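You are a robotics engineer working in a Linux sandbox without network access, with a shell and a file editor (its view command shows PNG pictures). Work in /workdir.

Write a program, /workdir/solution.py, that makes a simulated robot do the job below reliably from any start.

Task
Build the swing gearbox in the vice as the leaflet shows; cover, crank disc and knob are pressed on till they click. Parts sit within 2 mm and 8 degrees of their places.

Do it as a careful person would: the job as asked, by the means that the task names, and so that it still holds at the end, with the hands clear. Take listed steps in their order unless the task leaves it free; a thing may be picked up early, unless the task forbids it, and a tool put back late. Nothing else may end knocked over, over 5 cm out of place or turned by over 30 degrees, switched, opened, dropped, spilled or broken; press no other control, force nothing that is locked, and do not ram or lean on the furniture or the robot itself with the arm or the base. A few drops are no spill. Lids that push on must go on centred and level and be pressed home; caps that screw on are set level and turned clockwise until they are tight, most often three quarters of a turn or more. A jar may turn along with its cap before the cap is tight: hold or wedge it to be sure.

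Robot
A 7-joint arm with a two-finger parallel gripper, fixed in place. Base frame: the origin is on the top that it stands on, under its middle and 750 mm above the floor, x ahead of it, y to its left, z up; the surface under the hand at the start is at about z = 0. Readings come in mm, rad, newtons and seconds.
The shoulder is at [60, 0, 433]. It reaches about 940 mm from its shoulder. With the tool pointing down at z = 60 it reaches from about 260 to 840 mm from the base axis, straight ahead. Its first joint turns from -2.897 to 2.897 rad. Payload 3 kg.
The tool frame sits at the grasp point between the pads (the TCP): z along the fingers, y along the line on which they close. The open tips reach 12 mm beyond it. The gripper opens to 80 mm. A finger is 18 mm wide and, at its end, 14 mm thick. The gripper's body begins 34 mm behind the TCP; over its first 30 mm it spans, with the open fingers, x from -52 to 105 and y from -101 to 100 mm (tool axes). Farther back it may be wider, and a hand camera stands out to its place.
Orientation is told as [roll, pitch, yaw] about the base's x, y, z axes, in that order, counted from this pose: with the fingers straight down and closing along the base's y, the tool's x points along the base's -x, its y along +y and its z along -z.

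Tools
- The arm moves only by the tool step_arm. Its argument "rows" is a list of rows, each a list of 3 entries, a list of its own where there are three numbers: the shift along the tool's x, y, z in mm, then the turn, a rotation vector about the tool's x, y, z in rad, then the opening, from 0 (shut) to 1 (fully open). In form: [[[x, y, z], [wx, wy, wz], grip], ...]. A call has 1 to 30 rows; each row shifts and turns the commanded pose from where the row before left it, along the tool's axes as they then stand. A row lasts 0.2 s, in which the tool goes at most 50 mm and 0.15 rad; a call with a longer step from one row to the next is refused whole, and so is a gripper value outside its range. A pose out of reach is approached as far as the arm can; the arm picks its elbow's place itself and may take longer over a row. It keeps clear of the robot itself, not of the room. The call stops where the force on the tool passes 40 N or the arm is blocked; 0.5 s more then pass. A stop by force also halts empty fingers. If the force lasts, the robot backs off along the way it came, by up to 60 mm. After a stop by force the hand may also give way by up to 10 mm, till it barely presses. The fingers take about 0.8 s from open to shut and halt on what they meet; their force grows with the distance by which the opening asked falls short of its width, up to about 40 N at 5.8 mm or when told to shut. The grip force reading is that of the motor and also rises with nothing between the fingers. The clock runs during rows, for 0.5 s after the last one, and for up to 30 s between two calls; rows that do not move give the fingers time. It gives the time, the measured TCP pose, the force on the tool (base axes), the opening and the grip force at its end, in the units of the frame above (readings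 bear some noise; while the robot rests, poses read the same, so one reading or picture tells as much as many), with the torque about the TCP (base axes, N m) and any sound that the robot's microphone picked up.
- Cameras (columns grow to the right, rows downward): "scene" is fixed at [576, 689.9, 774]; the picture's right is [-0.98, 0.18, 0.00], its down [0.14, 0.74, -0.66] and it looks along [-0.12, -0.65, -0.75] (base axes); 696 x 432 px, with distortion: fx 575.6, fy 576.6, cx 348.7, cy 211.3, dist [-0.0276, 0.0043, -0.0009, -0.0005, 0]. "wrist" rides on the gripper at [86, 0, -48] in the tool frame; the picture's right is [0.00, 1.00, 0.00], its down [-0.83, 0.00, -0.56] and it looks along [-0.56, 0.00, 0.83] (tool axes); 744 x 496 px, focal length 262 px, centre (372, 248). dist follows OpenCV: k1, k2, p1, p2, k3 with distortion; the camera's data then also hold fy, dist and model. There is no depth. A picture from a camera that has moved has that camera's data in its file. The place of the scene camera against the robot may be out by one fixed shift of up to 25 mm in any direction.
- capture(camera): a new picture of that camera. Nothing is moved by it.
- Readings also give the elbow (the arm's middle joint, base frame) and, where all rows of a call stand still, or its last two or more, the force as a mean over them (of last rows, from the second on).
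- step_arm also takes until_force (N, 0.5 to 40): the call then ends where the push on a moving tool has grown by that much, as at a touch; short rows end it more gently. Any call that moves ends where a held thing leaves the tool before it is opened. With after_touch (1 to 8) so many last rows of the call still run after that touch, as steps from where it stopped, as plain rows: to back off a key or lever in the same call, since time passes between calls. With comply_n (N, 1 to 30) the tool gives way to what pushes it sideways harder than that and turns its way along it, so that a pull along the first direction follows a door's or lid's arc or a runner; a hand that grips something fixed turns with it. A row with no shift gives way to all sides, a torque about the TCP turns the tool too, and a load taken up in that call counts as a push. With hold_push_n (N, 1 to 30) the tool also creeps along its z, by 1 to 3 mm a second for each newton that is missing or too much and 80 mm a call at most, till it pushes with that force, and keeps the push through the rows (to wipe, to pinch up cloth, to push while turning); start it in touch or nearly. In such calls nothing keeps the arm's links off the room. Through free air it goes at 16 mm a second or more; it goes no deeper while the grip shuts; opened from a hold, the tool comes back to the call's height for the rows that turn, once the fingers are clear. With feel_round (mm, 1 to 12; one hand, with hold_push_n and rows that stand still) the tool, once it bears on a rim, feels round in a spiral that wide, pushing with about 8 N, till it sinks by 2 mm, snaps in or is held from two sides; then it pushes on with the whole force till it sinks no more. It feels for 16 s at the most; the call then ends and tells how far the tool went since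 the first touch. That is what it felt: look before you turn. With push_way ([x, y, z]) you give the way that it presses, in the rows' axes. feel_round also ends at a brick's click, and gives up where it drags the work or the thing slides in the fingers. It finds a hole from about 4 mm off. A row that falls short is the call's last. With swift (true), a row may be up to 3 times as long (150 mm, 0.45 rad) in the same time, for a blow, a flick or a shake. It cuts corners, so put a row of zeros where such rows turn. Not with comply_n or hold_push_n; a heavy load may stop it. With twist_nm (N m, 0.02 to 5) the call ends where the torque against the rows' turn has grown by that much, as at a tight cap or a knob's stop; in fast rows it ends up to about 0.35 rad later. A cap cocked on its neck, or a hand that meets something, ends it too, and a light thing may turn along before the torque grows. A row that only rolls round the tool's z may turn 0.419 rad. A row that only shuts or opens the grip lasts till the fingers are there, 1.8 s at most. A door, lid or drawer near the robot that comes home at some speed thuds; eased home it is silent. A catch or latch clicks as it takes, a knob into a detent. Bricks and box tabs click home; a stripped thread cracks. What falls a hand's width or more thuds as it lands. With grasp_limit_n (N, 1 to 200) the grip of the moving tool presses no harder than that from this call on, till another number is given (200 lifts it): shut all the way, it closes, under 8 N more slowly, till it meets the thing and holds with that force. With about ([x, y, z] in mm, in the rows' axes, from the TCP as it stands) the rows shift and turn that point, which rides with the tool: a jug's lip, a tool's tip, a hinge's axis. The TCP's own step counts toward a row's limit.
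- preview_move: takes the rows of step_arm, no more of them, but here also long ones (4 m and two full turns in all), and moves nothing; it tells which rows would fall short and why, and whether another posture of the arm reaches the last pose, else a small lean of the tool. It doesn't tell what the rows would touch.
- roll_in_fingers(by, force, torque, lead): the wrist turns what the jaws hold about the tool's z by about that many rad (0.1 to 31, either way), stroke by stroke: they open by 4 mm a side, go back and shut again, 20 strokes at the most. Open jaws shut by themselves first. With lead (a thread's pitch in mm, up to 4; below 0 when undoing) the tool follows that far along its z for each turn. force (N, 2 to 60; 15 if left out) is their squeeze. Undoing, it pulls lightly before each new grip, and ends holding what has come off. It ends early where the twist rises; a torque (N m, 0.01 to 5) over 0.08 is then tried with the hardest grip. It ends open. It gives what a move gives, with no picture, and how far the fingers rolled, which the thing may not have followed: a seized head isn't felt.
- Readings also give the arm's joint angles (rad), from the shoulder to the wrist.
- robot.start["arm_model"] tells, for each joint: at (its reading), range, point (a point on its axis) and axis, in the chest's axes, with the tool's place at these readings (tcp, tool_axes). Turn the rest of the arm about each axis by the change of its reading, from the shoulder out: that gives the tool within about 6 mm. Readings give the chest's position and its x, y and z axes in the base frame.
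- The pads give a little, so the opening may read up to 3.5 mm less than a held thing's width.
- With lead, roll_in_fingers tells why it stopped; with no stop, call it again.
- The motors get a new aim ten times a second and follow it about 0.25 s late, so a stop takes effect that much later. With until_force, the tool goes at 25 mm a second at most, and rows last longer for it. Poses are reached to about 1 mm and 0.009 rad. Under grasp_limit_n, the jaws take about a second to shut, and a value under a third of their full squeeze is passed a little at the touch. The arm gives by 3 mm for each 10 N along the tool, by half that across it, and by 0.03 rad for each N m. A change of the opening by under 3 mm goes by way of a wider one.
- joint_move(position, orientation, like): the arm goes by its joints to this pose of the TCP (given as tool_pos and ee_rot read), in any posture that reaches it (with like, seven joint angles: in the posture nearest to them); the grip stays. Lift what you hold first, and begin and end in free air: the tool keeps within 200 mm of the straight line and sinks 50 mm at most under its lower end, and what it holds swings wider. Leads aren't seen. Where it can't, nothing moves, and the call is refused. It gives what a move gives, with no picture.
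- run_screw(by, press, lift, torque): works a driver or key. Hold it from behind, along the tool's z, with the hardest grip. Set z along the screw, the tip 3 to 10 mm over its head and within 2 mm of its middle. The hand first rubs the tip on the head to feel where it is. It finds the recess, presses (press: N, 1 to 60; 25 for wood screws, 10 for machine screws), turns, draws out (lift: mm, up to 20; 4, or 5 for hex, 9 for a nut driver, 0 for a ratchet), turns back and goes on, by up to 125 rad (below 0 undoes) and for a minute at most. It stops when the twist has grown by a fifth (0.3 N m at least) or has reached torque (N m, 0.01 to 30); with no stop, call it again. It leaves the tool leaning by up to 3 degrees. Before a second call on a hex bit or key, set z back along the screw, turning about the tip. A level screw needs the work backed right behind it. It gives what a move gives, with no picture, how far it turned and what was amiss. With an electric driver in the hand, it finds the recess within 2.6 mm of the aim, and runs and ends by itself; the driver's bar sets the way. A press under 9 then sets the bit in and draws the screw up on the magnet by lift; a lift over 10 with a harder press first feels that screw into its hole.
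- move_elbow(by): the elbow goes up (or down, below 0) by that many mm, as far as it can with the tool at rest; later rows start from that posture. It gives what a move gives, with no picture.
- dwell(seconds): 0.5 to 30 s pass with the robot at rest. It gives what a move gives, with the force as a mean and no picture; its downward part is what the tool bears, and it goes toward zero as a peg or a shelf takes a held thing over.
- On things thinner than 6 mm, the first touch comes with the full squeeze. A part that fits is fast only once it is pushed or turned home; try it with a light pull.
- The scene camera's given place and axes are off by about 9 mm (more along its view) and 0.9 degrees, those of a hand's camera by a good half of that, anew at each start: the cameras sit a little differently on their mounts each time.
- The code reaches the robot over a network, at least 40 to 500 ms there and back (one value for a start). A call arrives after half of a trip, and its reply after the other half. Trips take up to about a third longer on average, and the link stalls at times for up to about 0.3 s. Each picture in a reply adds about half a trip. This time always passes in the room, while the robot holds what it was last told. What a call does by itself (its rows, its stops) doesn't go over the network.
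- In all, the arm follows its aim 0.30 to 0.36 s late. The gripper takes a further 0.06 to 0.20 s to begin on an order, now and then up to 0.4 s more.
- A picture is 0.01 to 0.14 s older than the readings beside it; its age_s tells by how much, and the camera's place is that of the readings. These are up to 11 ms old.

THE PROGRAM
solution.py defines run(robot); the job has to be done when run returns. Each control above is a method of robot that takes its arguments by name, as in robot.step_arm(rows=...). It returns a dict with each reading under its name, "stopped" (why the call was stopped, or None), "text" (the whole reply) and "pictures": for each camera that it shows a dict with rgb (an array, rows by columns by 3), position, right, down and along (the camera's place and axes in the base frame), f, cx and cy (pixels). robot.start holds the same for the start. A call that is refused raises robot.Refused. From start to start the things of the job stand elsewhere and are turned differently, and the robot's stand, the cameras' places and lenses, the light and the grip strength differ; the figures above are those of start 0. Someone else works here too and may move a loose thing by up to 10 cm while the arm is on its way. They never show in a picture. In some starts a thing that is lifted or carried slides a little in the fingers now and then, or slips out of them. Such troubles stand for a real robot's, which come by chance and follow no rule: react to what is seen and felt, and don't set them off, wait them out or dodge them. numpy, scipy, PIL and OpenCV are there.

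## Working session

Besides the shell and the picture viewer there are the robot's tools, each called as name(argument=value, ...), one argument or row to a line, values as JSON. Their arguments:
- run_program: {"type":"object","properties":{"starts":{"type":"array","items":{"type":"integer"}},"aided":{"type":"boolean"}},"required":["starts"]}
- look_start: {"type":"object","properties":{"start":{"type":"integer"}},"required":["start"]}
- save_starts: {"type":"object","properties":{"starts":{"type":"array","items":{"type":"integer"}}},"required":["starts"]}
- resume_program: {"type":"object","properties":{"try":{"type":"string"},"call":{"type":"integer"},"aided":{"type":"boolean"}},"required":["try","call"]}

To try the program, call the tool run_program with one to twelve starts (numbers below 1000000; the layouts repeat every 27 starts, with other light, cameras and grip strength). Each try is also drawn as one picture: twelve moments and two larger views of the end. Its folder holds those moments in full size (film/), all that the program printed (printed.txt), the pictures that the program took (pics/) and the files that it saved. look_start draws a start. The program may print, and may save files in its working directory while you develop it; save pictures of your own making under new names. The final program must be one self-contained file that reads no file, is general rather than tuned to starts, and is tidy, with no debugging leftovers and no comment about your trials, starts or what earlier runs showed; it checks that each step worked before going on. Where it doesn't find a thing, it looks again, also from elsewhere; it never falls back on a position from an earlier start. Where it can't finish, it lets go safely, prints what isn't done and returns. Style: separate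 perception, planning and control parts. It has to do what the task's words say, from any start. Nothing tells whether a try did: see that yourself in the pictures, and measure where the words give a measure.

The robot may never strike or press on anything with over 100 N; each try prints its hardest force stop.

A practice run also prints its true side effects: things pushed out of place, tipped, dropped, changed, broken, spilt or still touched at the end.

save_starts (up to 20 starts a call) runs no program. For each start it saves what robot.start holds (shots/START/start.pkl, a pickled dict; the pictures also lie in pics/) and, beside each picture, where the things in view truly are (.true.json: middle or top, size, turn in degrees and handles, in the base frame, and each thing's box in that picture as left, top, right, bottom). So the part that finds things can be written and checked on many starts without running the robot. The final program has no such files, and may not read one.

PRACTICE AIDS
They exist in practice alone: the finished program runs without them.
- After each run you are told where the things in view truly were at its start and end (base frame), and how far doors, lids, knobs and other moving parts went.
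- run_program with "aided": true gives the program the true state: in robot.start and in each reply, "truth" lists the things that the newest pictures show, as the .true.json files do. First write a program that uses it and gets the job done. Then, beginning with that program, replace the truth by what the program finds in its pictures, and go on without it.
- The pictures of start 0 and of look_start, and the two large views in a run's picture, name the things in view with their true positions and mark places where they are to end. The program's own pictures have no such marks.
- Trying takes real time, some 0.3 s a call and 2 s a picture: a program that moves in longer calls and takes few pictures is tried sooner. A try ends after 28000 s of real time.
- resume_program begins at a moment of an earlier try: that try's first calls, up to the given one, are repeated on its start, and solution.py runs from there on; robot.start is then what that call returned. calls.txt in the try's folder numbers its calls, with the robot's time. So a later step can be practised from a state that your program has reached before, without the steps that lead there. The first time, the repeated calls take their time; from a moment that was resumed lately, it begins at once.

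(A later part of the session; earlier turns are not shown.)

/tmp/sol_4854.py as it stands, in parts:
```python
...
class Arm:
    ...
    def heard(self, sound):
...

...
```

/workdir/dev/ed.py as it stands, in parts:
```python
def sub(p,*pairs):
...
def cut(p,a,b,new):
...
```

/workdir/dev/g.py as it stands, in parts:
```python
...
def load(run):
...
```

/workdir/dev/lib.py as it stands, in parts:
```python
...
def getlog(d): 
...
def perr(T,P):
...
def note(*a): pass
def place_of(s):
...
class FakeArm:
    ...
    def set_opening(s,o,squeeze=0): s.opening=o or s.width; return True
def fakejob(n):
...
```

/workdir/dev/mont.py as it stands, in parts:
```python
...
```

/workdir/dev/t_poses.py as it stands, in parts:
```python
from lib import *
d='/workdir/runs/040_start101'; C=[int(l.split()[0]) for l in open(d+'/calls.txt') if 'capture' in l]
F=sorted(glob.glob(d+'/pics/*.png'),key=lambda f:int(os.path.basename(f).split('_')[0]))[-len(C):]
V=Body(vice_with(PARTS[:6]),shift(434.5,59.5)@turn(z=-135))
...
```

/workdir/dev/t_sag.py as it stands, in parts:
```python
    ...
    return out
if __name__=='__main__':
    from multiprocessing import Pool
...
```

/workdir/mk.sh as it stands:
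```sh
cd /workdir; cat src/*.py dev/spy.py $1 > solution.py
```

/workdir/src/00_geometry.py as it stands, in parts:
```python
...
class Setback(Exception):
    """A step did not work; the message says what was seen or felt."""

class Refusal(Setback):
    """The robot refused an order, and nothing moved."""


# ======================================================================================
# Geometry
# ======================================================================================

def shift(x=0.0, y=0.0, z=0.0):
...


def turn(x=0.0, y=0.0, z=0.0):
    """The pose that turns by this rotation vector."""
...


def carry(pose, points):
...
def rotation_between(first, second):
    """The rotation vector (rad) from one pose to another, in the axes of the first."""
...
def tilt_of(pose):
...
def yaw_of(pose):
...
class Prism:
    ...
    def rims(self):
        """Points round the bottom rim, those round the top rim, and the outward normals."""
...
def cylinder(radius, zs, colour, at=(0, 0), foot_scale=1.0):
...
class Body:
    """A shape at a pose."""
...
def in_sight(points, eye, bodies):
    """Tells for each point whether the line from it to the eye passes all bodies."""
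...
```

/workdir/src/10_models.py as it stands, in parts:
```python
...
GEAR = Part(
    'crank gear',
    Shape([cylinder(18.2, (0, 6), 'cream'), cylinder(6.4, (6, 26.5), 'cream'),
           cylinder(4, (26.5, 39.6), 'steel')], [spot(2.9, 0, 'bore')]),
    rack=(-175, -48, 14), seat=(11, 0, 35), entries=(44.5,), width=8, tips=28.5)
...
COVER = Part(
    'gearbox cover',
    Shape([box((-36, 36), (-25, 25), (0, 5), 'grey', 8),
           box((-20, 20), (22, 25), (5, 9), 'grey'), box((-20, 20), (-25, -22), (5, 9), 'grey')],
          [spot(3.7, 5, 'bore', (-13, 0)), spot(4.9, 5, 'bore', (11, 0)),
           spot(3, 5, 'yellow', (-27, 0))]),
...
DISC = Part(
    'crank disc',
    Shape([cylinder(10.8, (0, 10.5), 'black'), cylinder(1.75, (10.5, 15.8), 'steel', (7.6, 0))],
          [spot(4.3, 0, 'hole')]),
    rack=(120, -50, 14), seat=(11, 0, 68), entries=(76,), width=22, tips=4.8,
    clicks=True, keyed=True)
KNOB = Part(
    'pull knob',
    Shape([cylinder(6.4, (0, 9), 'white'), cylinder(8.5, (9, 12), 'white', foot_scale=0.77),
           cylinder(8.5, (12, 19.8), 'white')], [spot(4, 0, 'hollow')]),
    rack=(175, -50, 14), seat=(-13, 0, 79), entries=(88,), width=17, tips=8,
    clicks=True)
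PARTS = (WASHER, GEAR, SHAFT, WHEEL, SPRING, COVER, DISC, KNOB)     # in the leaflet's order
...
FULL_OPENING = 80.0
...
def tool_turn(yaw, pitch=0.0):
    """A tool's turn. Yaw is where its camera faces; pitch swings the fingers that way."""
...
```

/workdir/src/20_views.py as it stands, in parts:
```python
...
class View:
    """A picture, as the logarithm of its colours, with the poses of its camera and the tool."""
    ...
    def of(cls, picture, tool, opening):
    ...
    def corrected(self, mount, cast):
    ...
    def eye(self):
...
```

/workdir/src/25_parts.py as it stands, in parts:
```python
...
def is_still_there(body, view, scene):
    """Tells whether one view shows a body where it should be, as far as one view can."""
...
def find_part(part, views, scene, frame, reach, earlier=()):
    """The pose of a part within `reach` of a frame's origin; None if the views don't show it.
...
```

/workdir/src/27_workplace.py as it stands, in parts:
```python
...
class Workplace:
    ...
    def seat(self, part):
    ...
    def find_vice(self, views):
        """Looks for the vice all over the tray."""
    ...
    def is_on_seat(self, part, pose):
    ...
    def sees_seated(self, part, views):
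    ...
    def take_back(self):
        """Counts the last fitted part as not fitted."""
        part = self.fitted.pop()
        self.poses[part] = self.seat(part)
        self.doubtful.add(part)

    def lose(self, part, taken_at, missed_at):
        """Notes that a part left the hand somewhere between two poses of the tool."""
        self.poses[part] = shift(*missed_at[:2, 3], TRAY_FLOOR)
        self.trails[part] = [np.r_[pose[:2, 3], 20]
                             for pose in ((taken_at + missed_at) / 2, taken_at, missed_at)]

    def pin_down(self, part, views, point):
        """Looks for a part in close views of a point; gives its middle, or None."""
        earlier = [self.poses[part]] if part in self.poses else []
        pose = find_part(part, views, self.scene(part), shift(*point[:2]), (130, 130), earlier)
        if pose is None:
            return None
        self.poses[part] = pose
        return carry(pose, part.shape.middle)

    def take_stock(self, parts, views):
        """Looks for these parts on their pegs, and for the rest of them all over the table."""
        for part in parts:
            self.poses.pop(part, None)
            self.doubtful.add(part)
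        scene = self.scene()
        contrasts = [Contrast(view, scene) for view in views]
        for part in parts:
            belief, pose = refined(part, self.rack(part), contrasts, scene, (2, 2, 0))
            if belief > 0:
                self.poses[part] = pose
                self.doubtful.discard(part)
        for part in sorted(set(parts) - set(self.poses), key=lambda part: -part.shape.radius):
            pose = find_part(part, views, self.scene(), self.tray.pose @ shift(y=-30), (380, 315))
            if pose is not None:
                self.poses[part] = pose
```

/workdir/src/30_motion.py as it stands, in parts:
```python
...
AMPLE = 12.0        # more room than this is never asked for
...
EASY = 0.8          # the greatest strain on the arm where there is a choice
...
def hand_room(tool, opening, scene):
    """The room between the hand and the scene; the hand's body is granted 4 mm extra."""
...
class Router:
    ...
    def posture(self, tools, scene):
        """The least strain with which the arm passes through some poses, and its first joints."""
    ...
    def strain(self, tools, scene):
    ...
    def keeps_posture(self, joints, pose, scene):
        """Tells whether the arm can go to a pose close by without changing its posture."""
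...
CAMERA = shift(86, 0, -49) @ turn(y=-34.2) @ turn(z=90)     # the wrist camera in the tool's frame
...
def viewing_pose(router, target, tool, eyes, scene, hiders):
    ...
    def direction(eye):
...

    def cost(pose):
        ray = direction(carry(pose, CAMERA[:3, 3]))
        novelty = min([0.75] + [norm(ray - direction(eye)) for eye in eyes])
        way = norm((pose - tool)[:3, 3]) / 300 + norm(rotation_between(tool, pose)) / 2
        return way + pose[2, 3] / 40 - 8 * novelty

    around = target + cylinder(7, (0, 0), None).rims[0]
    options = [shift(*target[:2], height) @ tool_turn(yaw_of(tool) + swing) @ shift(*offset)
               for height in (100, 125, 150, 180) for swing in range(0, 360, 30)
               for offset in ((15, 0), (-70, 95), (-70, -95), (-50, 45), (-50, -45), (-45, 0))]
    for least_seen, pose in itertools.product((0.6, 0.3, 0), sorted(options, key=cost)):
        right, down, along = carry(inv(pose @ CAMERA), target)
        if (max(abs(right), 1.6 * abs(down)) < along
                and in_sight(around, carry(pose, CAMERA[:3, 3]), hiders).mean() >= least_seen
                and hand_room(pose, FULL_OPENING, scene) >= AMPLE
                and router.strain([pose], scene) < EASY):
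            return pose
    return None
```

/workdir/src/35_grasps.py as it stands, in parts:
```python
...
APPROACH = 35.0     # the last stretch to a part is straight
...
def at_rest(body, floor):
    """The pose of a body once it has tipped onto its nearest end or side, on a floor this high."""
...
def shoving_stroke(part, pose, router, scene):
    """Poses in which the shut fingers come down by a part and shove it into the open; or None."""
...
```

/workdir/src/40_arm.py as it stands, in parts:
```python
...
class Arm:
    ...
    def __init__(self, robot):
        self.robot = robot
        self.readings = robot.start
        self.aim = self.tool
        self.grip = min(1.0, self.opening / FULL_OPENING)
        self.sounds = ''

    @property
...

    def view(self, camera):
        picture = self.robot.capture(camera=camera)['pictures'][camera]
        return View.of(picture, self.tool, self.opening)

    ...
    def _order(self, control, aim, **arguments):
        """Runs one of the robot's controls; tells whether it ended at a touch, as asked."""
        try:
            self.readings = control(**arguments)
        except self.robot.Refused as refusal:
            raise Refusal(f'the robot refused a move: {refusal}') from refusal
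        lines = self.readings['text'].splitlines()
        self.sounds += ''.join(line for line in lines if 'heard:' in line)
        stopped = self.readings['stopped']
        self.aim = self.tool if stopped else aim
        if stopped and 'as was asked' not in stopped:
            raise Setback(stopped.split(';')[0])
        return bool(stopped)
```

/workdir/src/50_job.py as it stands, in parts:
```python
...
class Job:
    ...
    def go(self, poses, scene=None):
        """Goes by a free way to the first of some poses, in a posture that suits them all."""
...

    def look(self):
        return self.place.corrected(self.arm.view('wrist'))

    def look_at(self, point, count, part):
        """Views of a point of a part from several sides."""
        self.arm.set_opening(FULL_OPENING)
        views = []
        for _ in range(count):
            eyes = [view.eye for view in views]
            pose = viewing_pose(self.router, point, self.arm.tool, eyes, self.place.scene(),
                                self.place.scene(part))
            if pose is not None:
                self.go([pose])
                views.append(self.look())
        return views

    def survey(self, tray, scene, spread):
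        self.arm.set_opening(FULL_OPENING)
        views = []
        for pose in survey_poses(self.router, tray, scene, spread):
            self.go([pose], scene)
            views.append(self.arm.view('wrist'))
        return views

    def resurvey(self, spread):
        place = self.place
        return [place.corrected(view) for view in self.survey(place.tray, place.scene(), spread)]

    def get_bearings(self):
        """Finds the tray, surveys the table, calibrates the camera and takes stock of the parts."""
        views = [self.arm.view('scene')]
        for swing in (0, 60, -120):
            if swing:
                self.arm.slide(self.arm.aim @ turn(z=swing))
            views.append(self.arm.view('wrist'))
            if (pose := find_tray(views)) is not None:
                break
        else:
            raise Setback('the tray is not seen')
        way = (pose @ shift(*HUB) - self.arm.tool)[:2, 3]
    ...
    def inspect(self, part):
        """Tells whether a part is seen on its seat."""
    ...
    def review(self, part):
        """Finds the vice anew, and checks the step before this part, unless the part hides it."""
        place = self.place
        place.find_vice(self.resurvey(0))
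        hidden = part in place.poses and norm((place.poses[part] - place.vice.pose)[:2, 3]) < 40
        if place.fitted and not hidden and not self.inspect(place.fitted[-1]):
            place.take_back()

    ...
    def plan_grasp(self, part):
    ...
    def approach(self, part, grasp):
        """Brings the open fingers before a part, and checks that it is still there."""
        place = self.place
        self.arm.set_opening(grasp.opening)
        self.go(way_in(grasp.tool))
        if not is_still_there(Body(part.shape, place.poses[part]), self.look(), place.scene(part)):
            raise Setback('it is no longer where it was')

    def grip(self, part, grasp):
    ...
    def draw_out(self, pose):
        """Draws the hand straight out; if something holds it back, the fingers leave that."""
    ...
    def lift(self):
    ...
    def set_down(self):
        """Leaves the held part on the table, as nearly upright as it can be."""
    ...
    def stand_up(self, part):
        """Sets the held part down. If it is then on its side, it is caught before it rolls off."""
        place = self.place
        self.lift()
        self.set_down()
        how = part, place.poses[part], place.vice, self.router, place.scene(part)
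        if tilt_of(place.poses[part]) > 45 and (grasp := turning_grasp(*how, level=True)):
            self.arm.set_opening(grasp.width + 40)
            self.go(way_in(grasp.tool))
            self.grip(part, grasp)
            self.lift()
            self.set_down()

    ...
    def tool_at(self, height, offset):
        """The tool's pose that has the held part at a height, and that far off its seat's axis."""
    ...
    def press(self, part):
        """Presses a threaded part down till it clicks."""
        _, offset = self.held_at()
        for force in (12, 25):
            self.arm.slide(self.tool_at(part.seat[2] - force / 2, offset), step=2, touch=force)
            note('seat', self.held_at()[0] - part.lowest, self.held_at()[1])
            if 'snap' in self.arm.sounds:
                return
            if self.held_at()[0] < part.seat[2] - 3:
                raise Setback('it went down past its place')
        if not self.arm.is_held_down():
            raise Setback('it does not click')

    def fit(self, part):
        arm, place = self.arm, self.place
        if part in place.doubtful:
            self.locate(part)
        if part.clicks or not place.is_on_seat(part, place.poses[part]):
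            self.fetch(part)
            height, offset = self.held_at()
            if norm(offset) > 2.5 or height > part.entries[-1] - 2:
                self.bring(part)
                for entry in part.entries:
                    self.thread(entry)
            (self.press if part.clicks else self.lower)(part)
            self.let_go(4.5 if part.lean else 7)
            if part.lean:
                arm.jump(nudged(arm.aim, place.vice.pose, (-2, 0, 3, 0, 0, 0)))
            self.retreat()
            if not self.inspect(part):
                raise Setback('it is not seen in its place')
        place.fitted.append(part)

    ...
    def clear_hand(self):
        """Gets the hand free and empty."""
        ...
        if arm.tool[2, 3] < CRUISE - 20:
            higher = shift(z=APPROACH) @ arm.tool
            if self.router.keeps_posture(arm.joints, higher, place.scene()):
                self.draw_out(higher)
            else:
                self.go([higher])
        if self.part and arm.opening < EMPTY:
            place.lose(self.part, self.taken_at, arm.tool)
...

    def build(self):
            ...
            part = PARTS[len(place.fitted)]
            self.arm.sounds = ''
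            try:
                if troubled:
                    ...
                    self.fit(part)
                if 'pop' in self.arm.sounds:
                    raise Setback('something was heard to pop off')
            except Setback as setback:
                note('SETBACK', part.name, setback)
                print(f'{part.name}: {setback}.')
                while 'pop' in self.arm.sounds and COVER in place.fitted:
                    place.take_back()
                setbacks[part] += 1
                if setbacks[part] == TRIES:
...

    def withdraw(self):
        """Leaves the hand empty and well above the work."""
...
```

View /workdir/v/a.png

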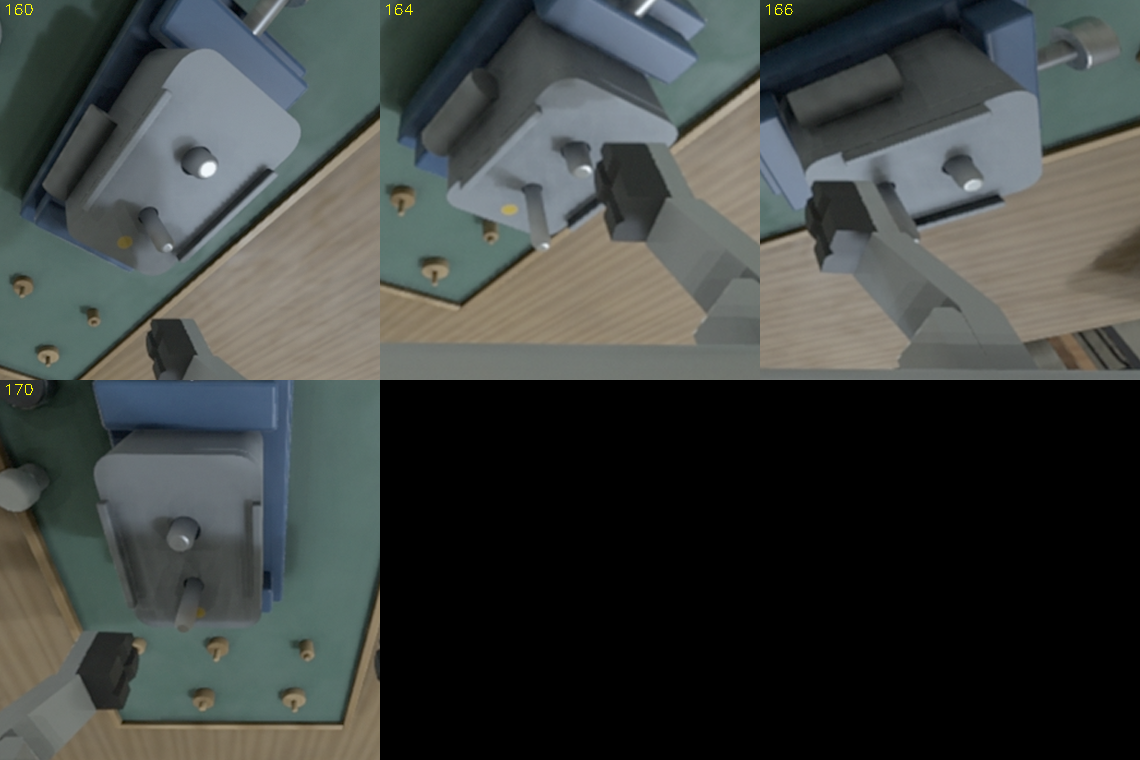

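```bash
cd /workdir && cat > solution.py <<'E'
def run(robot):
    r=robot.start
    print(r['tool_pos'],r['ft_force'],r['grip_width'],[l for l in r['text'].splitlines() if 'heard' in l])
E
cat dev/t_moved.py two.sh dev/ed.py dev/resume.py dev/drops2.py
```

```text
import lib
from lib import *
lib.is_still_there=lambda *a: True
half=int(sys.argv[1]); N=int(sys.argv[2]); k=0; layouts=[int(x) for x in sys.argv[3:]] or range(27)
for n in list(layouts)[half::2]:
  for p in (GEAR,DISC,KNOB):
    for i in range(N):
        rng=np.random.default_rng([n,PARTS.index(p),i]); j=fakejob(n); pl=j.place; pl.fitted=list(PARTS[:PARTS.index(p)]); [pl.poses.pop(q) for q in pl.fitted]; sc=pl.scene(p); P=pl.poses[p]
        while i:
            a=rng.uniform(0,6.3); Q=shift(*rng.uniform(70,100)*np.array([np.cos(a),np.sin(a)]))@pl.poses[p]; c=carry(inv(pl.tray.pose),Q[:3,3]); floor=pl.tray.pose[2,3]+8*(abs(c[:2])<TRAY_INSIDE).all()
            P=at_rest(Body(p.shape,Q),floor) if not 45<tilt_of(Q)<135 else shift(z=floor-Body(p.shape,Q).points[:,2].min())@Q
            b=Body(p.shape,P); pts=b.points; pts[:,2]=pts[:,2].clip(floor+4.6)
            if distance_to(sc,pts,9).min()>4.5: break
        pl.poses[p]=P; m=carry(P,p.shape.middle); k+=1
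        while (q:=j.router.posture([pl.vice.pose@shift(0,-30,135)@tool_turn(rng.uniform(0,360))],sc)[1]) is None: pass
        j.arm=FakeArm(j.kinematics,q); stage='look'; t0=time.time()
        try:
            V=j.look_at(m,3,p)
            if len(V)<3: raise Setback('%d views'%len(V))
            stage='plan'; g=j.plan_grasp(p)
            if not g: raise Setback('no grasp; shove %s'%(shoving_stroke(p,P,j.router,sc) is not None))
            j.arm.width=g.width; stage='approach'; j.approach(p,g); stage='grip'; j.grip(p,g); j.lift(); stage='carry'
            if g.for_fitting: j.go([j.tool_at(h,(0,0)) for h in (p.hover,p.lowest)])
            else: j.set_down()
        except Setback as e: print('%2d'%n,p.name,i,carry(inv(pl.tray.pose),m).round(),'r %.0f tilt %.0f'%(norm(m[:2]),tilt_of(P)),stage,e)
print(k,'cases')
cd /workdir; s=$1; shift; (./py $s 0 "$@" > /tmp/a & ./py $s 1 "$@" > /tmp/b; wait); sort /tmp/a /tmp/b
def sub(p,*pairs):
    p='/workdir/'+p; s=open(p).read()
    for a,b in pairs:
        assert s.count(a)==1,(p,a,s.count(a))
        s=s.replace(a,b)
    open(p,'w').write(s)
def cut(p,a,b,new):
    p='/workdir/'+p; s=open(p).read(); i=s.index(a); j=s.index(b,i+1) if b else len(s)
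    open(p,'w').write(s[:i]+new+s[j:])


def resumed(robot,run_name):
    """A Job in the state that the last capture at or before this call logged."""
    NOW=robot.dwell(seconds=0.5)['time_s']-0.6
    C=[l.split() for l in open(f'/workdir/runs/{run_name}/calls.txt') if l[0].isdigit() and 'capture' in l]
    call=int(min(C[::-1],key=lambda c:abs(float(c[1])-NOW))[0]); note('resumed at',call)
    L=[l for l in _pk.load(open(f'/workdir/runs/{run_name}/log.pkl','rb')) if l['n']<=call]; s=L[-1]['state']
    n=int(run_name.split('start')[1].split('_')[0]); by={p.name:p for p in PARTS}
    try: st=_pk.load(open(f'/workdir/runs/{run_name}/start.pkl','rb'))
    except OSError: st=_pk.load(open(f'/workdir/shots/{n}/start.pkl','rb'))
    spy=Spy(robot); spy.start=st; job=Job(spy)
    job.arm.readings=spy.dwell(seconds=0.5); job.arm.aim=job.arm.tool
    job.arm.grip=0.0 if s['part'] else job.arm.opening/80
    pl=job.place=Workplace.__new__(Workplace)
    pl.tray,pl.vice,pl.mount,pl.cast=Body(TRAY,s['tray']),Body(VICE,s['vice']),s['mount'],s['cast']
    pl.obstacles=[Body(ROOM,s['tray']),Body(STAND,np.eye(4)),Body(LEAFLET,s['leaflet'])]
    pl.poses={by[k]:v for k,v in s['poses'].items()}; pl.doubtful=set(by[k] for k in s.get('doubtful',()))
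    job.router=Router(job.kinematics,pl.tray); job.part=s['part'] and by[s['part']]; job.held=s['held']; pl.fitted=[by[k] for k in s['fitted']]
    return job,spy
def run(robot):
    job,spy=resumed(robot,FROM)
    try: experiment(job,spy)
    except Exception: note(_tb.format_exc()); raise
    finally: _pk.dump(spy.log,open('log.pkl','wb'))


_bring=_Job.bring; _dropped=set()
def bring(job,part):
    if part in _dropped or part not in job.todrop: return _bring(job,part)
    _dropped.add(part); arm,pl,rng=job.arm,job.place,job.rng; job.lift()
    goal=job.tool_at(part.hover+12,(0,0)); way=(goal-arm.tool)[:3,3]*(1,1,0); D=norm(way)
    f=rng.uniform(0.1,1-(75 if part in (WASHER,SPRING) else 25)/max(D,90))
    job.go([shift(*way*f+(0,0,max(0,goal[2,3]-arm.tool[2,3])))@arm.tool])
    v=(way/D*rng.uniform(3,12)@arm.tool[:3,:3]).tolist(); g=min(1,(arm.opening+8)/80)
    arm._order(arm.robot.step_arm,arm.aim@shift(*np.multiply(v,4)),rows=[[v,[0,0,0],0]]+[[v,[0,0,0],g]]*3)
    arm.grip=g; arm.robot.dwell(seconds=0.5); arm.set_opening(0); raise Setback('DROP')
_Job.bring=bring
_build=_Job.build
def build(job):
    s=job.arm.robot.start; job.rng=np.random.default_rng(int(s['pictures']['wrist']['rgb'].astype(int).sum())+SEED)
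    job.todrop=[PARTS[i] for i in job.rng.choice(8,NDROP,replace=False)]; _build(job)
_Job.build=build
```

resume_program(
  try="040_start101",
  call=171,
)

```text
start 101: the program ran to its end; ended at 305 s after 0 calls; force stops 0; side effects: gb shaft is still touched; picture: runs/045_start101/film.png
truly, at the start (base frame, mm): thrust washer middle [477.0, 180.0, 20.0], turned -135.0 degrees; crank gear middle [600.0, 1.0, 21.0], turned 144.0 degrees; clutch shaft middle [520.0, 138.0, 42.0], turned -135.0 degrees; worm wheel middle [573.0, 170.0, 20.0], turned -135.0 degrees; clutch spring middle [559.0, 99.0, 20.0], turned -135.0 degrees; gearbox cover middle [361.0, -71.0, 21.0], turned -135.0 degrees; crank disc middle [450.0, -26.0, 16.0], turned 177.0 degrees; pull knob middle [491.0, -4.0, 19.0], turned 17.0 degrees; gearbox leaflet middle [652.0, -156.0, 133.0], turned -133.0 degrees; gearbox housing middle [429.0, 54.0, 35.0], turned -135.0 degrees; gearbox tray middle [435.0, 60.0, 11.0], turned -135.0 degrees; blue work shorts middle [166.0, -315.0, 29.0], its own corners (two of the hem, then the upper outer ends) [[110.0, -323.0, 2.0], [185.0, -384.0, 1.0], [185.0, -391.0, 35.0], [105.0, -377.0, 1.0]], the middle of its top edge [237.0, -370.0, 55.0], 24% lying open
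truly, at the end (base frame, mm): crank gear middle [425.0, 51.0, 56.0], turned 129.0 degrees; clutch shaft middle [440.0, 71.0, 60.0], turned -146.0 degrees; gearbox cover middle [431.0, 61.0, 67.0], turned -129.0 degrees; crank disc middle [450.0, -26.0, 16.0], turned 177.0 degrees; pull knob middle [491.0, -4.0, 19.0], turned 17.0 degrees; gearbox housing middle [428.0, 53.0, 35.0], turned -135.0 degrees; gearbox tray middle [435.0, 60.0, 11.0], turned -135.0 degrees; gearbox leaflet middle [652.0, -156.0, 133.0], turned -133.0 degrees
[431.9, 90.8, 99.6] [-0.1, -0.2, -0.2] 33.8 ['heard: pop']
```

```bash
cd /workdir && cat > dev/e1.py <<'E'
from ed import *
sub('src/50_job.py',
('''    def look(self):
''','''    def open_to(self, opening):
        """Moves the empty fingers, after lifting them over anything that is in their way."""
        arm, scene = self.arm, self.place.scene()
        sweep = np.linspace(arm.opening, min(opening, FULL_OPENING), 5)
        if np.ptp(sweep) > 1 and min(hand_room(arm.tool, each, scene) for each in sweep) < 6:
            self.rise()
        arm.set_opening(opening)

    def rise(self):
        higher = shift(z=APPROACH) @ self.arm.tool
        if self.router.keeps_posture(self.arm.joints, higher, self.place.scene()):
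            self.draw_out(higher)
        else:
            self.go([higher])

    def look(self):
'''),
('''        """Views of a point of a part from several sides."""
        self.arm.set_opening(FULL_OPENING)
''','''        """Views of a point of a part from several sides."""
        self.open_to(FULL_OPENING)
'''),
('''    def survey(self, tray, scene, spread):
        self.arm.set_opening(FULL_OPENING)
''','''    def survey(self, tray, scene, spread):
'''),
('''        place = self.place
        return [place.corrected(view) for view in self.survey(''','''        place = self.place
        self.open_to(FULL_OPENING)
        return [place.corrected(view) for view in self.survey('''),
('''        views = [self.arm.view('scene')]
''','''        self.arm.set_opening(FULL_OPENING)
        views = [self.arm.view('scene')]
'''),
('''        arm.set_opening(0)
        self.go(stroke)''','''        self.open_to(0)
        self.go(stroke)'''),
('''        self.arm.set_opening(grasp.opening)
''','''        self.open_to(grasp.opening)
'''),
('''            self.arm.set_opening(grasp.width + 40)''','''            self.open_to(grasp.width + 40)'''),
('''            higher = shift(z=APPROACH) @ arm.tool
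            if self.router.keeps_posture(arm.joints, higher, place.scene()):
                self.draw_out(higher)
            else:
                self.go([higher])
''','''            self.rise()
'''),
('''checks the step before this part, unless the part hides it."""
        place = self.place
        place.find_vice(self.resurvey(0))
        hidden = part in place.poses and norm((place.poses[part] - place.vice.pose)[:2, 3]) < 40
        if place.fitted and not hidden and not self.inspect(place.fitted[-1]):
''','''checks the step before this part, unless the part may hide it."""
        place = self.place
        place.find_vice(self.resurvey(0))
        away = part in place.poses and norm((place.poses[part] - place.vice.pose)[:2, 3]) > 40
        if place.fitted and away and not self.inspect(place.fitted[-1]):
'''),
)
E
./py e1.py; cat > dev/t_cov.py <<'E'
import lib
from lib import *
d='/workdir/runs/040_start101'; C=[int(l.split()[0]) for l in open(d+'/calls.txt') if 'capture' in l]
F=sorted(glob.glob(d+'/pics/*.png'),key=lambda f:int(os.path.basename(f).split('_')[0]))[-len(C):]
s=[l for l in getlog('044_start101') if l['state']][-1]['state']; pl=place_of(s); pl.fitted=list(PARTS[:7]); pl.take_back(); pl.take_back()
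pl.poses.pop(KNOB,None)
def V(c):
    f=F[C.index(c)]; J=json.load(open(f[:-3]+'json')); v=View.of(dict(J,rgb=cv2.imread(f)[...,::-1]),np.eye(4),80)
    return pl.corrected(replace(v,tool=v.camera@inv(CAMERA)))
low=[c for c in C if 195<c<300 and V(c).eye[2]<170]; print(low)
lib.note=lambda k,*a: k=='cand' and print('  ',np.round(a[:3],2),perr(pl.seat(COVER),a[3]),'%.0f'%tilt_of(a[3]))
for i in range(0,9,3):
    P=find_part(COVER,[V(c) for c in low[i:i+3]],pl.scene(COVER),shift(*pl.seat(COVER)[:2,3]),(130,130),[pl.seat(COVER)]); print(P is not None and perr(pl.seat(COVER),P))
E
./py t_cov.py
```

```text
[208, 210, 212, 258, 260, 262, 264, 266, 271, 273, 280, 287]
   [-0.5  -4.76  3.95] [  17.53   66.25  -62.3  -158.1 ] 6
   [-0.03 -2.87  2.92] [  17.49   66.35  -62.47 -155.98] 0
   [-0.5  -4.76  3.95] [ 17.53  66.25 -62.3   21.9 ] 6
   [-0.03 -2.72  2.9 ] [ 17.47  66.4  -62.47  24.24] 0
   [-0.07 -3.7   8.57] [  3.47  -7.2  -45.66 -38.13] 15
   [-0.09 -2.3   8.52] [ -26.84   -3.3   -42.73 -176.  ] 155
   [-0.05 -2.82  8.56] [-26.93  -1.74 -42.76   5.31] 157
   [-0.   -3.33  8.49] [ -19.89    3.63  -47.37 -165.4 ] 24
   [ 0.   -3.3   2.66] [ -5.54 202.49   1.79 134.6 ] 46
   [ 0.   -3.3   2.66] [ -5.54 202.49   1.79 -45.4 ] 46
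   [ 0.   -3.3   0.88] [-11.53 204.49   7.42 134.6 ] 134
   [ 0.   -3.3   0.88] [-11.53 204.49   7.42 -45.4 ] 134
   [ 0.  -3.3  7.2] [  21.77   -3.56  -51.   -165.4 ] 0
   [-0.12 -2.07  7.47] [  34.76    7.53  -42.23 -111.91] 19
   [ 0.  -3.3  8. ] [ 21.27  -1.63 -53.    14.6 ] 0
   [-0.13 -2.41  8.1 ] [ 35.47   6.54 -43.71  70.27] 18
   [-0.13 -2.47  8.39] [  37.42    7.2   -36.11 -105.77] 160
   [ 0.   -3.3   4.46] [  21.27   -1.63  -47.54 -165.4 ] 180
   [-0.12 -2.02  8.55] [ 37.59   7.12 -36.32  74.44] 160
   [ 0.   -3.3   4.46] [ 21.77  -3.56 -47.54  10.39] 180
   [-0.34 -1.39  1.09] [ 0.27 -0.99 -1.09  5.48] 0
False
   [-0.02 -0.99  3.6 ] [ -48.5   -32.81  -62.17 -174.98] 1
   [-0.15 -6.94  3.95] [-51.14 -34.27 -64.68   5.26] 2
   [-0.01  2.34  8.3 ] [-32.15   0.41 -53.05 -90.55] 3
   [ 0.   -3.3   6.53] [-33.98   3.13 -54.47  83.02] 0
   [ 0.   -3.3   4.46] [ -31.96    3.03  -47.54 -101.19] 180
   [ 0.   -3.3   4.46] [-31.96   3.03 -47.54  78.81] 180
   [ 0.  -3.3  2.9] [  81.31 -102.39  -62.47  134.6 ] 0
   [ 0.  -3.3  2.9] [  81.31 -102.39  -62.47 -165.4 ] 0
   [ 0.  -3.3  2.9] [  81.31 -102.39  -62.47 -105.4 ] 0
   [ 0.  -3.3  2.9] [  81.31 -102.39  -62.47  -45.4 ] 0
   [ 0.  -3.3  2.9] [  81.31 -102.39  -62.47   14.6 ] 0
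   [ 0.  -3.3  2.9] [  81.31 -102.39  -62.47   74.6 ] 0
   [ 0.   -3.3   2.07] [  81.31 -102.39  -51.54 -165.4 ] 180
   [ 0.   -3.3   2.07] [  81.31 -102.39  -51.54   14.6 ] 180
   [ 0.   -3.3   3.76] [  83.23 -104.33  -26.27  134.6 ] 90
   [ 0.   -3.3   3.76] [  83.23 -104.33  -26.27 -108.83] 90
   [-0.03 -3.3   3.83] [  86.72 -107.87  -49.09  -45.4 ] 169
   [-0.03 -3.3   3.83] [  86.72 -107.87  -49.09  134.6 ] 169
   [ 0.   -3.3   3.76] [  83.95 -101.7   -26.27 -165.4 ] 90
   [ 0.   -3.3   3.76] [  83.95 -101.7   -26.27  -48.83] 90
   [ 0.   -3.3   0.31] [  80.34 -105.93  -49.78 -105.4 ] 20
   [-0.03 -3.3   0.  ] [  80.34 -105.93  -49.47 -105.4 ] 0
   [ 0.   -3.3   0.31] [  80.34 -105.93  -49.78   74.6 ] 20
   [-0.03 -3.3   0.  ] [  80.34 -105.93  -49.47   74.6 ] 0
   [ 0.   -3.3   3.76] [  82.04  -99.76  -26.27 -105.4 ] 90
   [ 0.   -3.3   3.76] [ 82.04 -99.76 -26.27  11.17] 90
   [ 0.   -3.3   3.87] [  79.58 -108.68  -50.1    74.6 ] 169
   [ 0.   -3.3   3.87] [  79.58 -108.68  -50.1  -105.4 ] 169
   [ 0.   -3.3   2.32] [  83.89 -105.    -49.78  -36.46] 20
   [-0.03 -3.3   0.  ] [  83.89 -105.    -49.47  -37.47] 0
   [ 0.   -3.3   2.47] [  81.04 -107.81  -49.78  134.6 ] 20
   [-0.03 -3.3   0.  ] [  81.04 -107.81  -49.47  134.6 ] 0
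   [ 0.   -3.3   3.76] [  79.4  -100.45  -26.27  -45.4 ] 90
   [ 0.   -3.3   3.76] [  79.4  -100.45  -26.27   71.17] 90
   [ 0.   -3.3   3.76] [  78.67 -103.08  -26.27   14.6 ] 90
   [ 0.   -3.3   3.76] [  78.67 -103.08  -26.27  131.17] 90
   [ 0.   -3.3   3.76] [  80.59 -105.02  -26.27   74.6 ] 90
   [ 0.   -3.3   3.76] [  80.59 -105.02  -26.27 -168.83] 90
   [ 0.   -3.3   2.91] [  79.85 -107.71  -44.65 -105.4 ] 160
   [ 0.   -3.3   2.91] [  79.85 -107.71  -44.65   74.6 ] 160
   [-0.74 -1.83  0.  ] [ 0.64 -0.44 -0.    3.71] 0
False
   [-0.06 -2.8   8.58] [ 60.63  -4.88 -46.09  24.84] 163
   [-0.11 -3.86  7.84] [  60.96  -10.84  -40.95 -149.92] 161
   [-0.49 -4.25  3.94] [120.02 -21.93 -55.   149.09] 13
   [-0.88 -6.07  2.  ] [119.41 -21.41 -54.47 148.55] 0
   [-0.3  -4.62  3.95] [ 60.96 -29.36 -57.21  -9.65] 10
   [-0.3  -4.68  8.29] [ 58.62 -20.83 -54.87 -66.21] 167
   [-0.3  -4.68  8.29] [ 58.62 -20.83 -54.87 113.79] 167
   [-0.75 -2.61  0.  ] [ 0.01 -0.23 -0.    1.04] 0
False
```

```bash
cd /workdir && cat > dev/e1.py <<'E'
from ed import *
sub('src/27_workplace.py',
('''        self.doubtful.add(part)

    def lose(''','''        self.doubtful.add(part)

    def unclick(self):
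        """Counts the parts that were pressed on as lying loose on their seats."""
        while self.fitted and self.fitted[-1].clicks:
            part = self.fitted.pop()
            self.poses[part] = self.seat(part)
            self.doubtful.discard(part)

    def lose('''))
sub('src/00_geometry.py',
('''class Refusal(Setback):
    """The robot refused an order, and nothing moved."""
''','''class Refusal(Setback):
    """The robot refused an order, and nothing moved."""


class Pop(Setback):
    """A part that was pressed on was heard to come loose."""
'''))
sub('src/40_arm.py',
('''        self.sounds = ''
''',''),
('''    def view(self, camera):''','''    def heard(self, sound):
        """Tells whether the microphone picked up this sound during the latest move."""
        return any('heard:' in line and sound in line for line in self.readings['text'].split('\\n'))

    def view(self, camera):'''),
('''        lines = self.readings['text'].splitlines()
        self.sounds += ''.join(line for line in lines if 'heard:' in line)
''',''),
('''        if stopped and 'as was''','''        if self.heard('pop'):
            raise Pop('something was heard to pop off')
        if stopped and 'as was'''))
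sub('src/50_job.py',
("if 'snap' in self.arm.sounds:","if self.arm.heard('snap'):"),
('''            self.arm.sounds = ''
''',''),
('''                if 'pop' in self.arm.sounds:
                    raise Setback('something was heard to pop off')
''',''),
('''                while 'pop' in self.arm.sounds and COVER in place.fitted:
                    place.take_back()
''','''                if isinstance(setback, Pop):
                    place.unclick()
'''),
('''        """Brings the open fingers before a part, and checks that it is still there."""
        place = self.place
''','''        """Brings the open fingers before a part, and checks that a loose one is still there."""
        place, body = self.place, Body(part.shape, self.place.poses[part])
'''),
('''        if not is_still_there(Body(part.shape, place.poses[part]), self.look(), place.scene(part)):
''','''        if not (place.is_on_seat(part, body.pose)
                or is_still_there(body, self.look(), place.scene(part))):
'''),
("if norm(offset) > 2.5 or","if norm(offset) > 5 or"),
)
E
./py e1.py; grep -h -o 'heard: .*' runs/*/notes.txt | sort | uniq -c; grep -h 'heard: .*snap' runs/03*/notes.txt | awk '{print $3}' | sort | uniq -c;  grep -H 'heard: .*pop' runs/*/notes.txt | cut -c1-140
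```

```text
      1 heard: pop
    176 heard: snap
      1 heard: snap'] -0.18 [-0.49  0.4 ]
      1 heard: snap'] -0.18 [-0.89  0.46]
      1 heard: snap'] -0.22 [-0.28  0.08]
      1 heard: snap'] -0.26 [1.36 0.3 ]
      1 heard: snap'] -0.30 [-0.39 -0.26]
      1 heard: snap'] -0.39 [0.35 0.87]
      1 heard: snap'] -0.80 [0.55 0.44]
      1 heard: snap'] -1.08 [-1.3   0.63]
      1 heard: snap'] 0.01 [-0.32 -0.2 ]
      1 heard: snap'] 0.14 [0.02 0.53]
      1 heard: snap'] 0.24 [ 0.04 -0.23]
      1 heard: snap'] [-0.3 -0.4  1.2] [0.39 0.42 0.09]
      1 heard: snap'] [-0.9 -0.6 10.3] [ 0.37  0.46 -0.11]
      1 heard: snap'] [-1.3 -0.3  9.6] [ 0.81  0.17 -0.25]
      1 heard: snap'] [0.2 0.6 1.2] [-0.22  0.27  0.29]
      1 heard: snap'] [0.3 0.9 0.5] [-0.09  0.14 -0.05]
     16 heard: thud
      1 heard: thud, thud
    139 press/slide
runs/020_start1/notes.txt:249 331s locate/look_at/go/jump [61.  25.9 94.6] y121 F [-2.  1. -1.] w 80.0 q3 0.0  heard: pop
```

```bash
cd /workdir && cat > dev/e1.py <<'E'
from ed import *
sub('src/27_workplace.py',
('''            part = self.fitted.pop()
            self.poses[part] = self.seat(part)
            self.doubtful.discard(part)
''','''            self.take_back()
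        self.doubtful -= set(filter(self.awaits_press, PARTS))

    def awaits_press(self, part):
        return part.clicks and part in self.poses and self.is_on_seat(part, self.poses[part])
'''),
('''        if pose is None:
            return None
        self.poses[part] = pose
        return carry(pose, part.shape.middle)
''','''        if pose is not None:
            self.poses[part] = pose
        elif not (self.awaits_press(part) and self.sees_seated(part, views)):
            return None
        return carry(self.poses[part], part.shape.middle)
'''))
sub('dev/resume.py',("pl.poses={by","pl.trails={}; pl.poses={by"),
("note('resumed at',call)","call=globals().get('AT',call); note('resumed at',call)"))
E
./py e1.py; cat > /tmp/e.py <<'E'
FROM='044_start101'; AT=184
def experiment(job,spy):
    job.get_bearings=lambda: None
    fit=job.fit
    def first(part): job.fit=fit; raise Pop('pop')
    job.fit=first
    job.build(); job.withdraw()
E
sh mk.sh "dev/resume.py /tmp/e.py"
```

```text
(no output)
```

resume_program(
  try="040_start101",
  call=171,
)

```text
start 101: the program ran to its end; ended at 474 s after 99 calls; force stops 0; side effects: none; picture: runs/046_start101/film.png
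truly, at the start (base frame, mm): thrust washer middle [477.0, 180.0, 20.0], turned -135.0 degrees; crank gear middle [600.0, 1.0, 21.0], turned 144.0 degrees; clutch shaft middle [520.0, 138.0, 42.0], turned -135.0 degrees; worm wheel middle [573.0, 170.0, 20.0], turned -135.0 degrees; clutch spring middle [559.0, 99.0, 20.0], turned -135.0 degrees; gearbox cover middle [361.0, -71.0, 21.0], turned -135.0 degrees; crank disc middle [450.0, -26.0, 16.0], turned 177.0 degrees; pull knob middle [491.0, -4.0, 19.0], turned 17.0 degrees; gearbox leaflet middle [652.0, -156.0, 133.0], turned -133.0 degrees; gearbox housing middle [429.0, 54.0, 35.0], turned -135.0 degrees; gearbox tray middle [435.0, 60.0, 11.0], turned -135.0 degrees; blue work shorts middle [166.0, -315.0, 29.0], its own corners (two of the hem, then the upper outer ends) [[110.0, -323.0, 2.0], [185.0, -384.0, 1.0], [185.0, -391.0, 35.0], [105.0, -377.0, 1.0]], the middle of its top edge [237.0, -370.0, 55.0], 24% lying open
truly, at the end (base frame, mm): clutch shaft middle [443.0, 68.0, 60.0], turned -145.0 degrees; gearbox cover middle [434.0, 59.0, 67.0], turned -134.0 degrees; crank disc middle [426.0, 51.0, 76.0], turned -135.0 degrees; pull knob middle [443.0, 68.0, 90.0], turned 74.0 degrees; gearbox housing middle [428.0, 53.0, 35.0], turned -135.0 degrees; gearbox tray middle [435.0, 60.0, 11.0], turned -135.0 degrees; gearbox leaflet middle [652.0, -156.0, 133.0], turned -133.0 degrees
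crank disc: pop.
```

```bash
cd /workdir && grep -v '^# cand' runs/046_start101/notes.txt | grep -v survey | head -50 | cut -c1-180
```

```text
# resumed at 184
1 308s _run_code/<module>/run/resumed [432.   90.8  99.7] y45 F [-0. -0.  0.] w 33.8 q3 0.0 
# SETBACK crank disc pop
# on seat gearbox cover [0. 0. 0.] -0.00 0.00
# on seat crank disc [ 38.12  70.76 -60.47] -49.01 0.00
# on seat pull knob [ 17.81  85.29 -71.47] 0.00 0.00
2 310s clear_hand/rise/draw_out/slide [-22.7 -24.2 133.5] y179 F [ 0.  0. -0.] w 33.8 q3 0.0 
# rough vice [-1.3  -0.22] [ 0.49 -0.07]
# vice 0.64 [ 0.44 -0.19  0.  ] 0.52
# grasp gearbox cover True 0.00 180.00 50
14 332s fetch/approach/open_to/set_opening [-21.9  -0.6 146.5] y90 F [0. 1. 0.] w 61.9 q3 0.0 
15 335s fetch/approach/go/swing_to/swing_to/jump [-17.9   3.6 125.3] y135 F [0. 0. 0.] w 61.9 q3 -0.1 
16 338s fetch/approach/go/swing_to/swing_to/jump [ -0.1   0.2 110.3] y-180 F [ 0.  0. -0.] w 61.9 q3 -0.3 
# on seat gearbox cover [-0.44  0.18  0.  ] 0.25 0.00
17 340s fetch/grip/slide [-1.   1.  78.5] y-180 F [-0.  0. -1.] w 61.9 q3 -0.1 
18 342s fetch/grip/settle/jump [-1.   0.2 75.6] y-180 F [-0. -0.  1.] w 61.9 q3 -0.1 
19 343s fetch/grip/settle/jump [-1.   0.2 75.6] y-180 F [2. 1. 0.] w 61.9 q3 -0.1 
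20 345s fetch/grip/set_opening [-1.5  0.5 75.6] y-180 F [0. 2. 3.] w 49.5 q3 -0.1  heard: snap
21 346s press/slide [-1.5  0.4 75.6] y-180 F [0. 1. 1.] w 49.5 q3 -0.1 stopped in row 3: the force on the tool changed by as much as was asked; the commanded pose now lies on the r
# seat 0.00 [-0.97  0.49]
22 348s press/slide [-1.5  0.4 75.5] y-180 F [ 2. -2.  1.] w 49.5 q3 -0.1 stopped in row 6: the force on the tool changed by as much as was asked; the commanded pose now lies on th
# seat -0.10 [-0.94  0.53]
23 349s press/is_held_down/jump [-1.5  0.4 75.5] y-180 F [ 0.  0. -2.] w 49.5 q3 -0.1 
24 351s press/is_held_down/jump [-1.5  0.4 75.5] y-180 F [-0.  0. -8.] w 49.5 q3 -0.1 
25 352s press/is_held_down/jump [-1.5  0.4 75.5] y-180 F [-0. -0.  0.] w 49.5 q3 -0.1 
26 353s let_go/set_opening [-1.5  0.4 75.4] y-180 F [-0.  0. -1.] w 56.3 q3 -0.1 
27 356s retreat/draw_out/slide [ -1.3  -0.3 110.4] y-180 F [-0. -0.  0.] w 56.3 q3 -0.3 
28 357s inspect/look_at/open_to/set_opening [ -1.3  -0.3 110.4] y-180 F [-1. -0. -0.] w 80.1 q3 -0.3 
29 360s inspect/look_at/go/swing_to/jump [14.9  0.2 99.7] y-180 F [-0.  1.  0.] w 80.1 q3 0.0 
30 inspect/look_at/look x005.png
31 362s inspect/look_at/go/swing_to/jump [-66.1  13.6  99.7] y-150 F [ 0. -0.  0.] w 80.1 q3 -0.0 
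32 inspect/look_at/look x006.png
# vice 0.71 [-0.53  0.51  0.  ] 0.73
# inspect 0.13
# on seat gearbox cover [ 0.12  0.03 -0.09] 1.42 0.00
33 365s locate/look_at/go/swing_to/jump [ -0.8 -70.4  94.5] y-144 F [-1.  0. -0.] w 80.1 q3 -0.0 
34 367s locate/look_at/go/swing_to/jump [ -0.9 -70.4  94.4] y-93 F [-0. -1. -1.] w 80.1 q3 -0.0 
35 370s locate/look_at/go/swing_to/jump [ 9.5 47.6 99.2] y-149 F [-0.  0.  1.] w 80.1 q3 -0.3 
36 locate/look_at/look x007.png
37 372s locate/look_at/go/swing_to/jump [-68.2  56.3  99.7] y-119 F [-0. -0.  0.] w 80.1 q3 -0.3 
38 locate/look_at/look x008.png
39 376s locate/look_at/go/swing_to/jump [-58.7  22.3  99.5] y151 F [-1.  0. -1.] w 80.1 q3 -0.0 
40 locate/look_at/look x009.png
# grasp crank disc True 0.00 180.00 22
41 382s fetch/approach/open_to/set_opening [-58.8  22.1  99.6] y151 F [-0.  0. -0.] w 34.8 q3 -0.0 
42 385s fetch/approach/go/swing_to/jump [48.4 71.9 95. ] y81 F [ 1. -1. -0.] w 34.8 q3 -0.4 
43 386s fetch/approach/go/swing_to/jump [48.9 71.4 59.4] y81 F [ 0. -1. -1.] w 34.8 q3 -0.3 
# on seat crank disc [ 37.47  71.25 -60.47] -49.08 0.00
44 fetch/approach/look x010.png
# pregrasp 2.51 0.34
```

```bash
cd /workdir && cat runs/040_start102/printed.txt | head; cat > dev/t_near.py <<'E'
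import lib
from lib import *
lib.is_still_there=lambda *a: True
def case(n,p,xy,tilt=0,yaw=0,seed=0):
    rng=np.random.default_rng(seed); j=fakejob(n); pl=j.place; pl.fitted=list(PARTS[:PARTS.index(p)]); [pl.poses.pop(q) for q in pl.fitted]; sc=pl.scene(p)
    P=pl.poses[p]=at_rest(Body(p.shape,shift(*xy)@turn(z=yaw)@turn(y=tilt)),pl.tray.pose[2,3]); m=carry(P,p.shape.middle)
    while (q:=j.router.posture([pl.vice.pose@shift(0,-30,135)@tool_turn(rng.uniform(0,360))],sc)[1]) is None: pass
    j.arm=FakeArm(j.kinematics,q); out=[]; t0=time.time()
    def done(s): out.append('%s(%.0fs)'%(s,time.time()-t0))
    try:
        V=j.look_at(m,3,p); done('%d views %s'%(len(V),[int(norm(v.eye-m)) for v in V]))
    except Setback as e: done('look: %s'%e)
    try:
        g=j.plan_grasp(p)
        if not g: raise Setback('no grasp; shove %s'%(shoving_stroke(p,P,j.router,sc) is not None))
        done('grasp %s tilt %.0f'%(g.for_fitting,tilt_of(g.tool)))
        j.arm.width=g.width; j.approach(p,g); done('approach'); j.grip(p,g); j.lift(); done('lift')
        if g.for_fitting: j.go([j.tool_at(h,(0,0)) for h in (p.hover,p.lowest)])
        else: j.set_down()
        done('OK %.0f'%(0 if g.for_fitting else tilt_of(pl.poses[p])))
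    except Setback as e: done('FAIL %s'%e)
    print(n,p.name,xy,tilt,yaw,*out,flush=True)
if __name__=='__main__':
    for x in (192,170,220,250): case(21,KNOB,(x,0))
    case(21,KNOB,(192,0),90); case(21,DISC,(192,0)); case(21,GEAR,(192,0))
E
timeout 550 ./py t_near.py
```

```text
pull knob: there is no free way for the arm.
pull knob: it is no longer where it was.
pull knob: it is nowhere to be seen.
pull knob: it is nowhere to be seen.
pull knob: it is nowhere to be seen.
pull knob: it is nowhere to be seen.
pull knob: it is nowhere to be seen.
pull knob: it is nowhere to be seen.
Giving up: it is nowhere to be seen.
Not fitted: pull knob.
21 pull knob (192, 0) 0 0 0 views [](28s) grasp False tilt 160(35s) approach(35s) lift(35s) OK 0(35s)
21 pull knob (170, 0) 0 0 0 views [](20s) grasp False tilt 152(30s) approach(31s) lift(31s) OK 0(31s)
21 pull knob (220, 0) 0 0 3 views [189, 189, 189](8s) grasp False tilt 160(24s) approach(24s) lift(24s) OK 0(24s)
21 pull knob (250, 0) 0 0 3 views [168, 168, 168](4s) grasp False tilt 168(24s) approach(24s) lift(24s) OK 0(24s)
21 pull knob (192, 0) 90 0 3 views [191, 191, 191](7s) grasp False tilt 138(10s) approach(10s) lift(10s) OK 0(10s)
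21 crank disc (192, 0) 0 0 0 views [](27s) grasp False tilt 144(33s) approach(33s) lift(33s) OK 0(33s)
21 crank gear (192, 0) 0 0 0 views [](27s) grasp False tilt 160(32s) approach(32s) lift(32s) FAIL there is no free way for the arm(32s)
```

```bash
cd /workdir && cat > dev/e1.py <<'E'
from ed import *
cut('src/30_motion.py','''    def cost(pose):
        ray = direction(''',None,'''    def cost(pose):
        own_eye = carry(pose, CAMERA[:3, 3])
        novelty = min([0.75] + [norm(direction(own_eye) - direction(eye)) for eye in eyes])
        way = norm((pose - tool)[:3, 3]) / 300 + norm(rotation_between(tool, pose)) / 2
        return way + pose[2, 3] / 40 + max(norm((own_eye - target)[:2]), 105) / 15 - 8 * novelty

    around = target + cylinder(7, (0, 0), None).rims[0]
    offsets = ((15, 0), (-70, 95), (-70, -95), (-50, 45), (-50, -45), (-45, 0),
               (70, 0), (110, 0), (-10, 115), (-10, -115))
    options = [shift(*target[:2], height) @ tool_turn(yaw_of(tool) + swing) @ shift(*offset)
               for height in (100, 125, 150, 180) for swing in range(0, 360, 30)
               for offset in offsets]
    grades = ((0.6, np.inf), (0.3, 0.6), (0, 0.3))
    for (least, most), pose in itertools.product(grades, sorted(options, key=cost)):
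        right, down, along = carry(inv(pose @ CAMERA), target)
        if (max(abs(right), 1.6 * abs(down)) < along
                and least <= in_sight(around, carry(pose, CAMERA[:3, 3]), hiders).mean() < most
                and hand_room(pose, FULL_OPENING, scene) >= AMPLE
                and router.strain([pose], scene) < EASY):
            return pose
    return None


''')
E
./py e1.py; timeout 550 ./py t_near.py
```

```text
21 pull knob (192, 0) 0 0 0 views [](22s) grasp False tilt 160(29s) approach(29s) lift(29s) OK 0(29s)
21 pull knob (170, 0) 0 0 0 views [](19s) grasp False tilt 152(29s) approach(29s) lift(29s) OK 0(29s)
21 pull knob (220, 0) 0 0 3 views [189, 189, 189](11s) grasp False tilt 160(27s) approach(27s) lift(27s) OK 0(27s)
21 pull knob (250, 0) 0 0 3 views [168, 168, 168](4s) grasp False tilt 168(26s) approach(26s) lift(26s) OK 0(26s)
21 pull knob (192, 0) 90 0 3 views [191, 191, 191](10s) grasp False tilt 138(13s) approach(13s) lift(13s) OK 0(14s)
21 crank disc (192, 0) 0 0 0 views [](24s) grasp False tilt 144(31s) approach(31s) lift(31s) OK 0(31s)
21 crank gear (192, 0) 0 0 0 views [](23s) grasp False tilt 160(28s) approach(29s) lift(29s) FAIL there is no free way for the arm(29s)
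```

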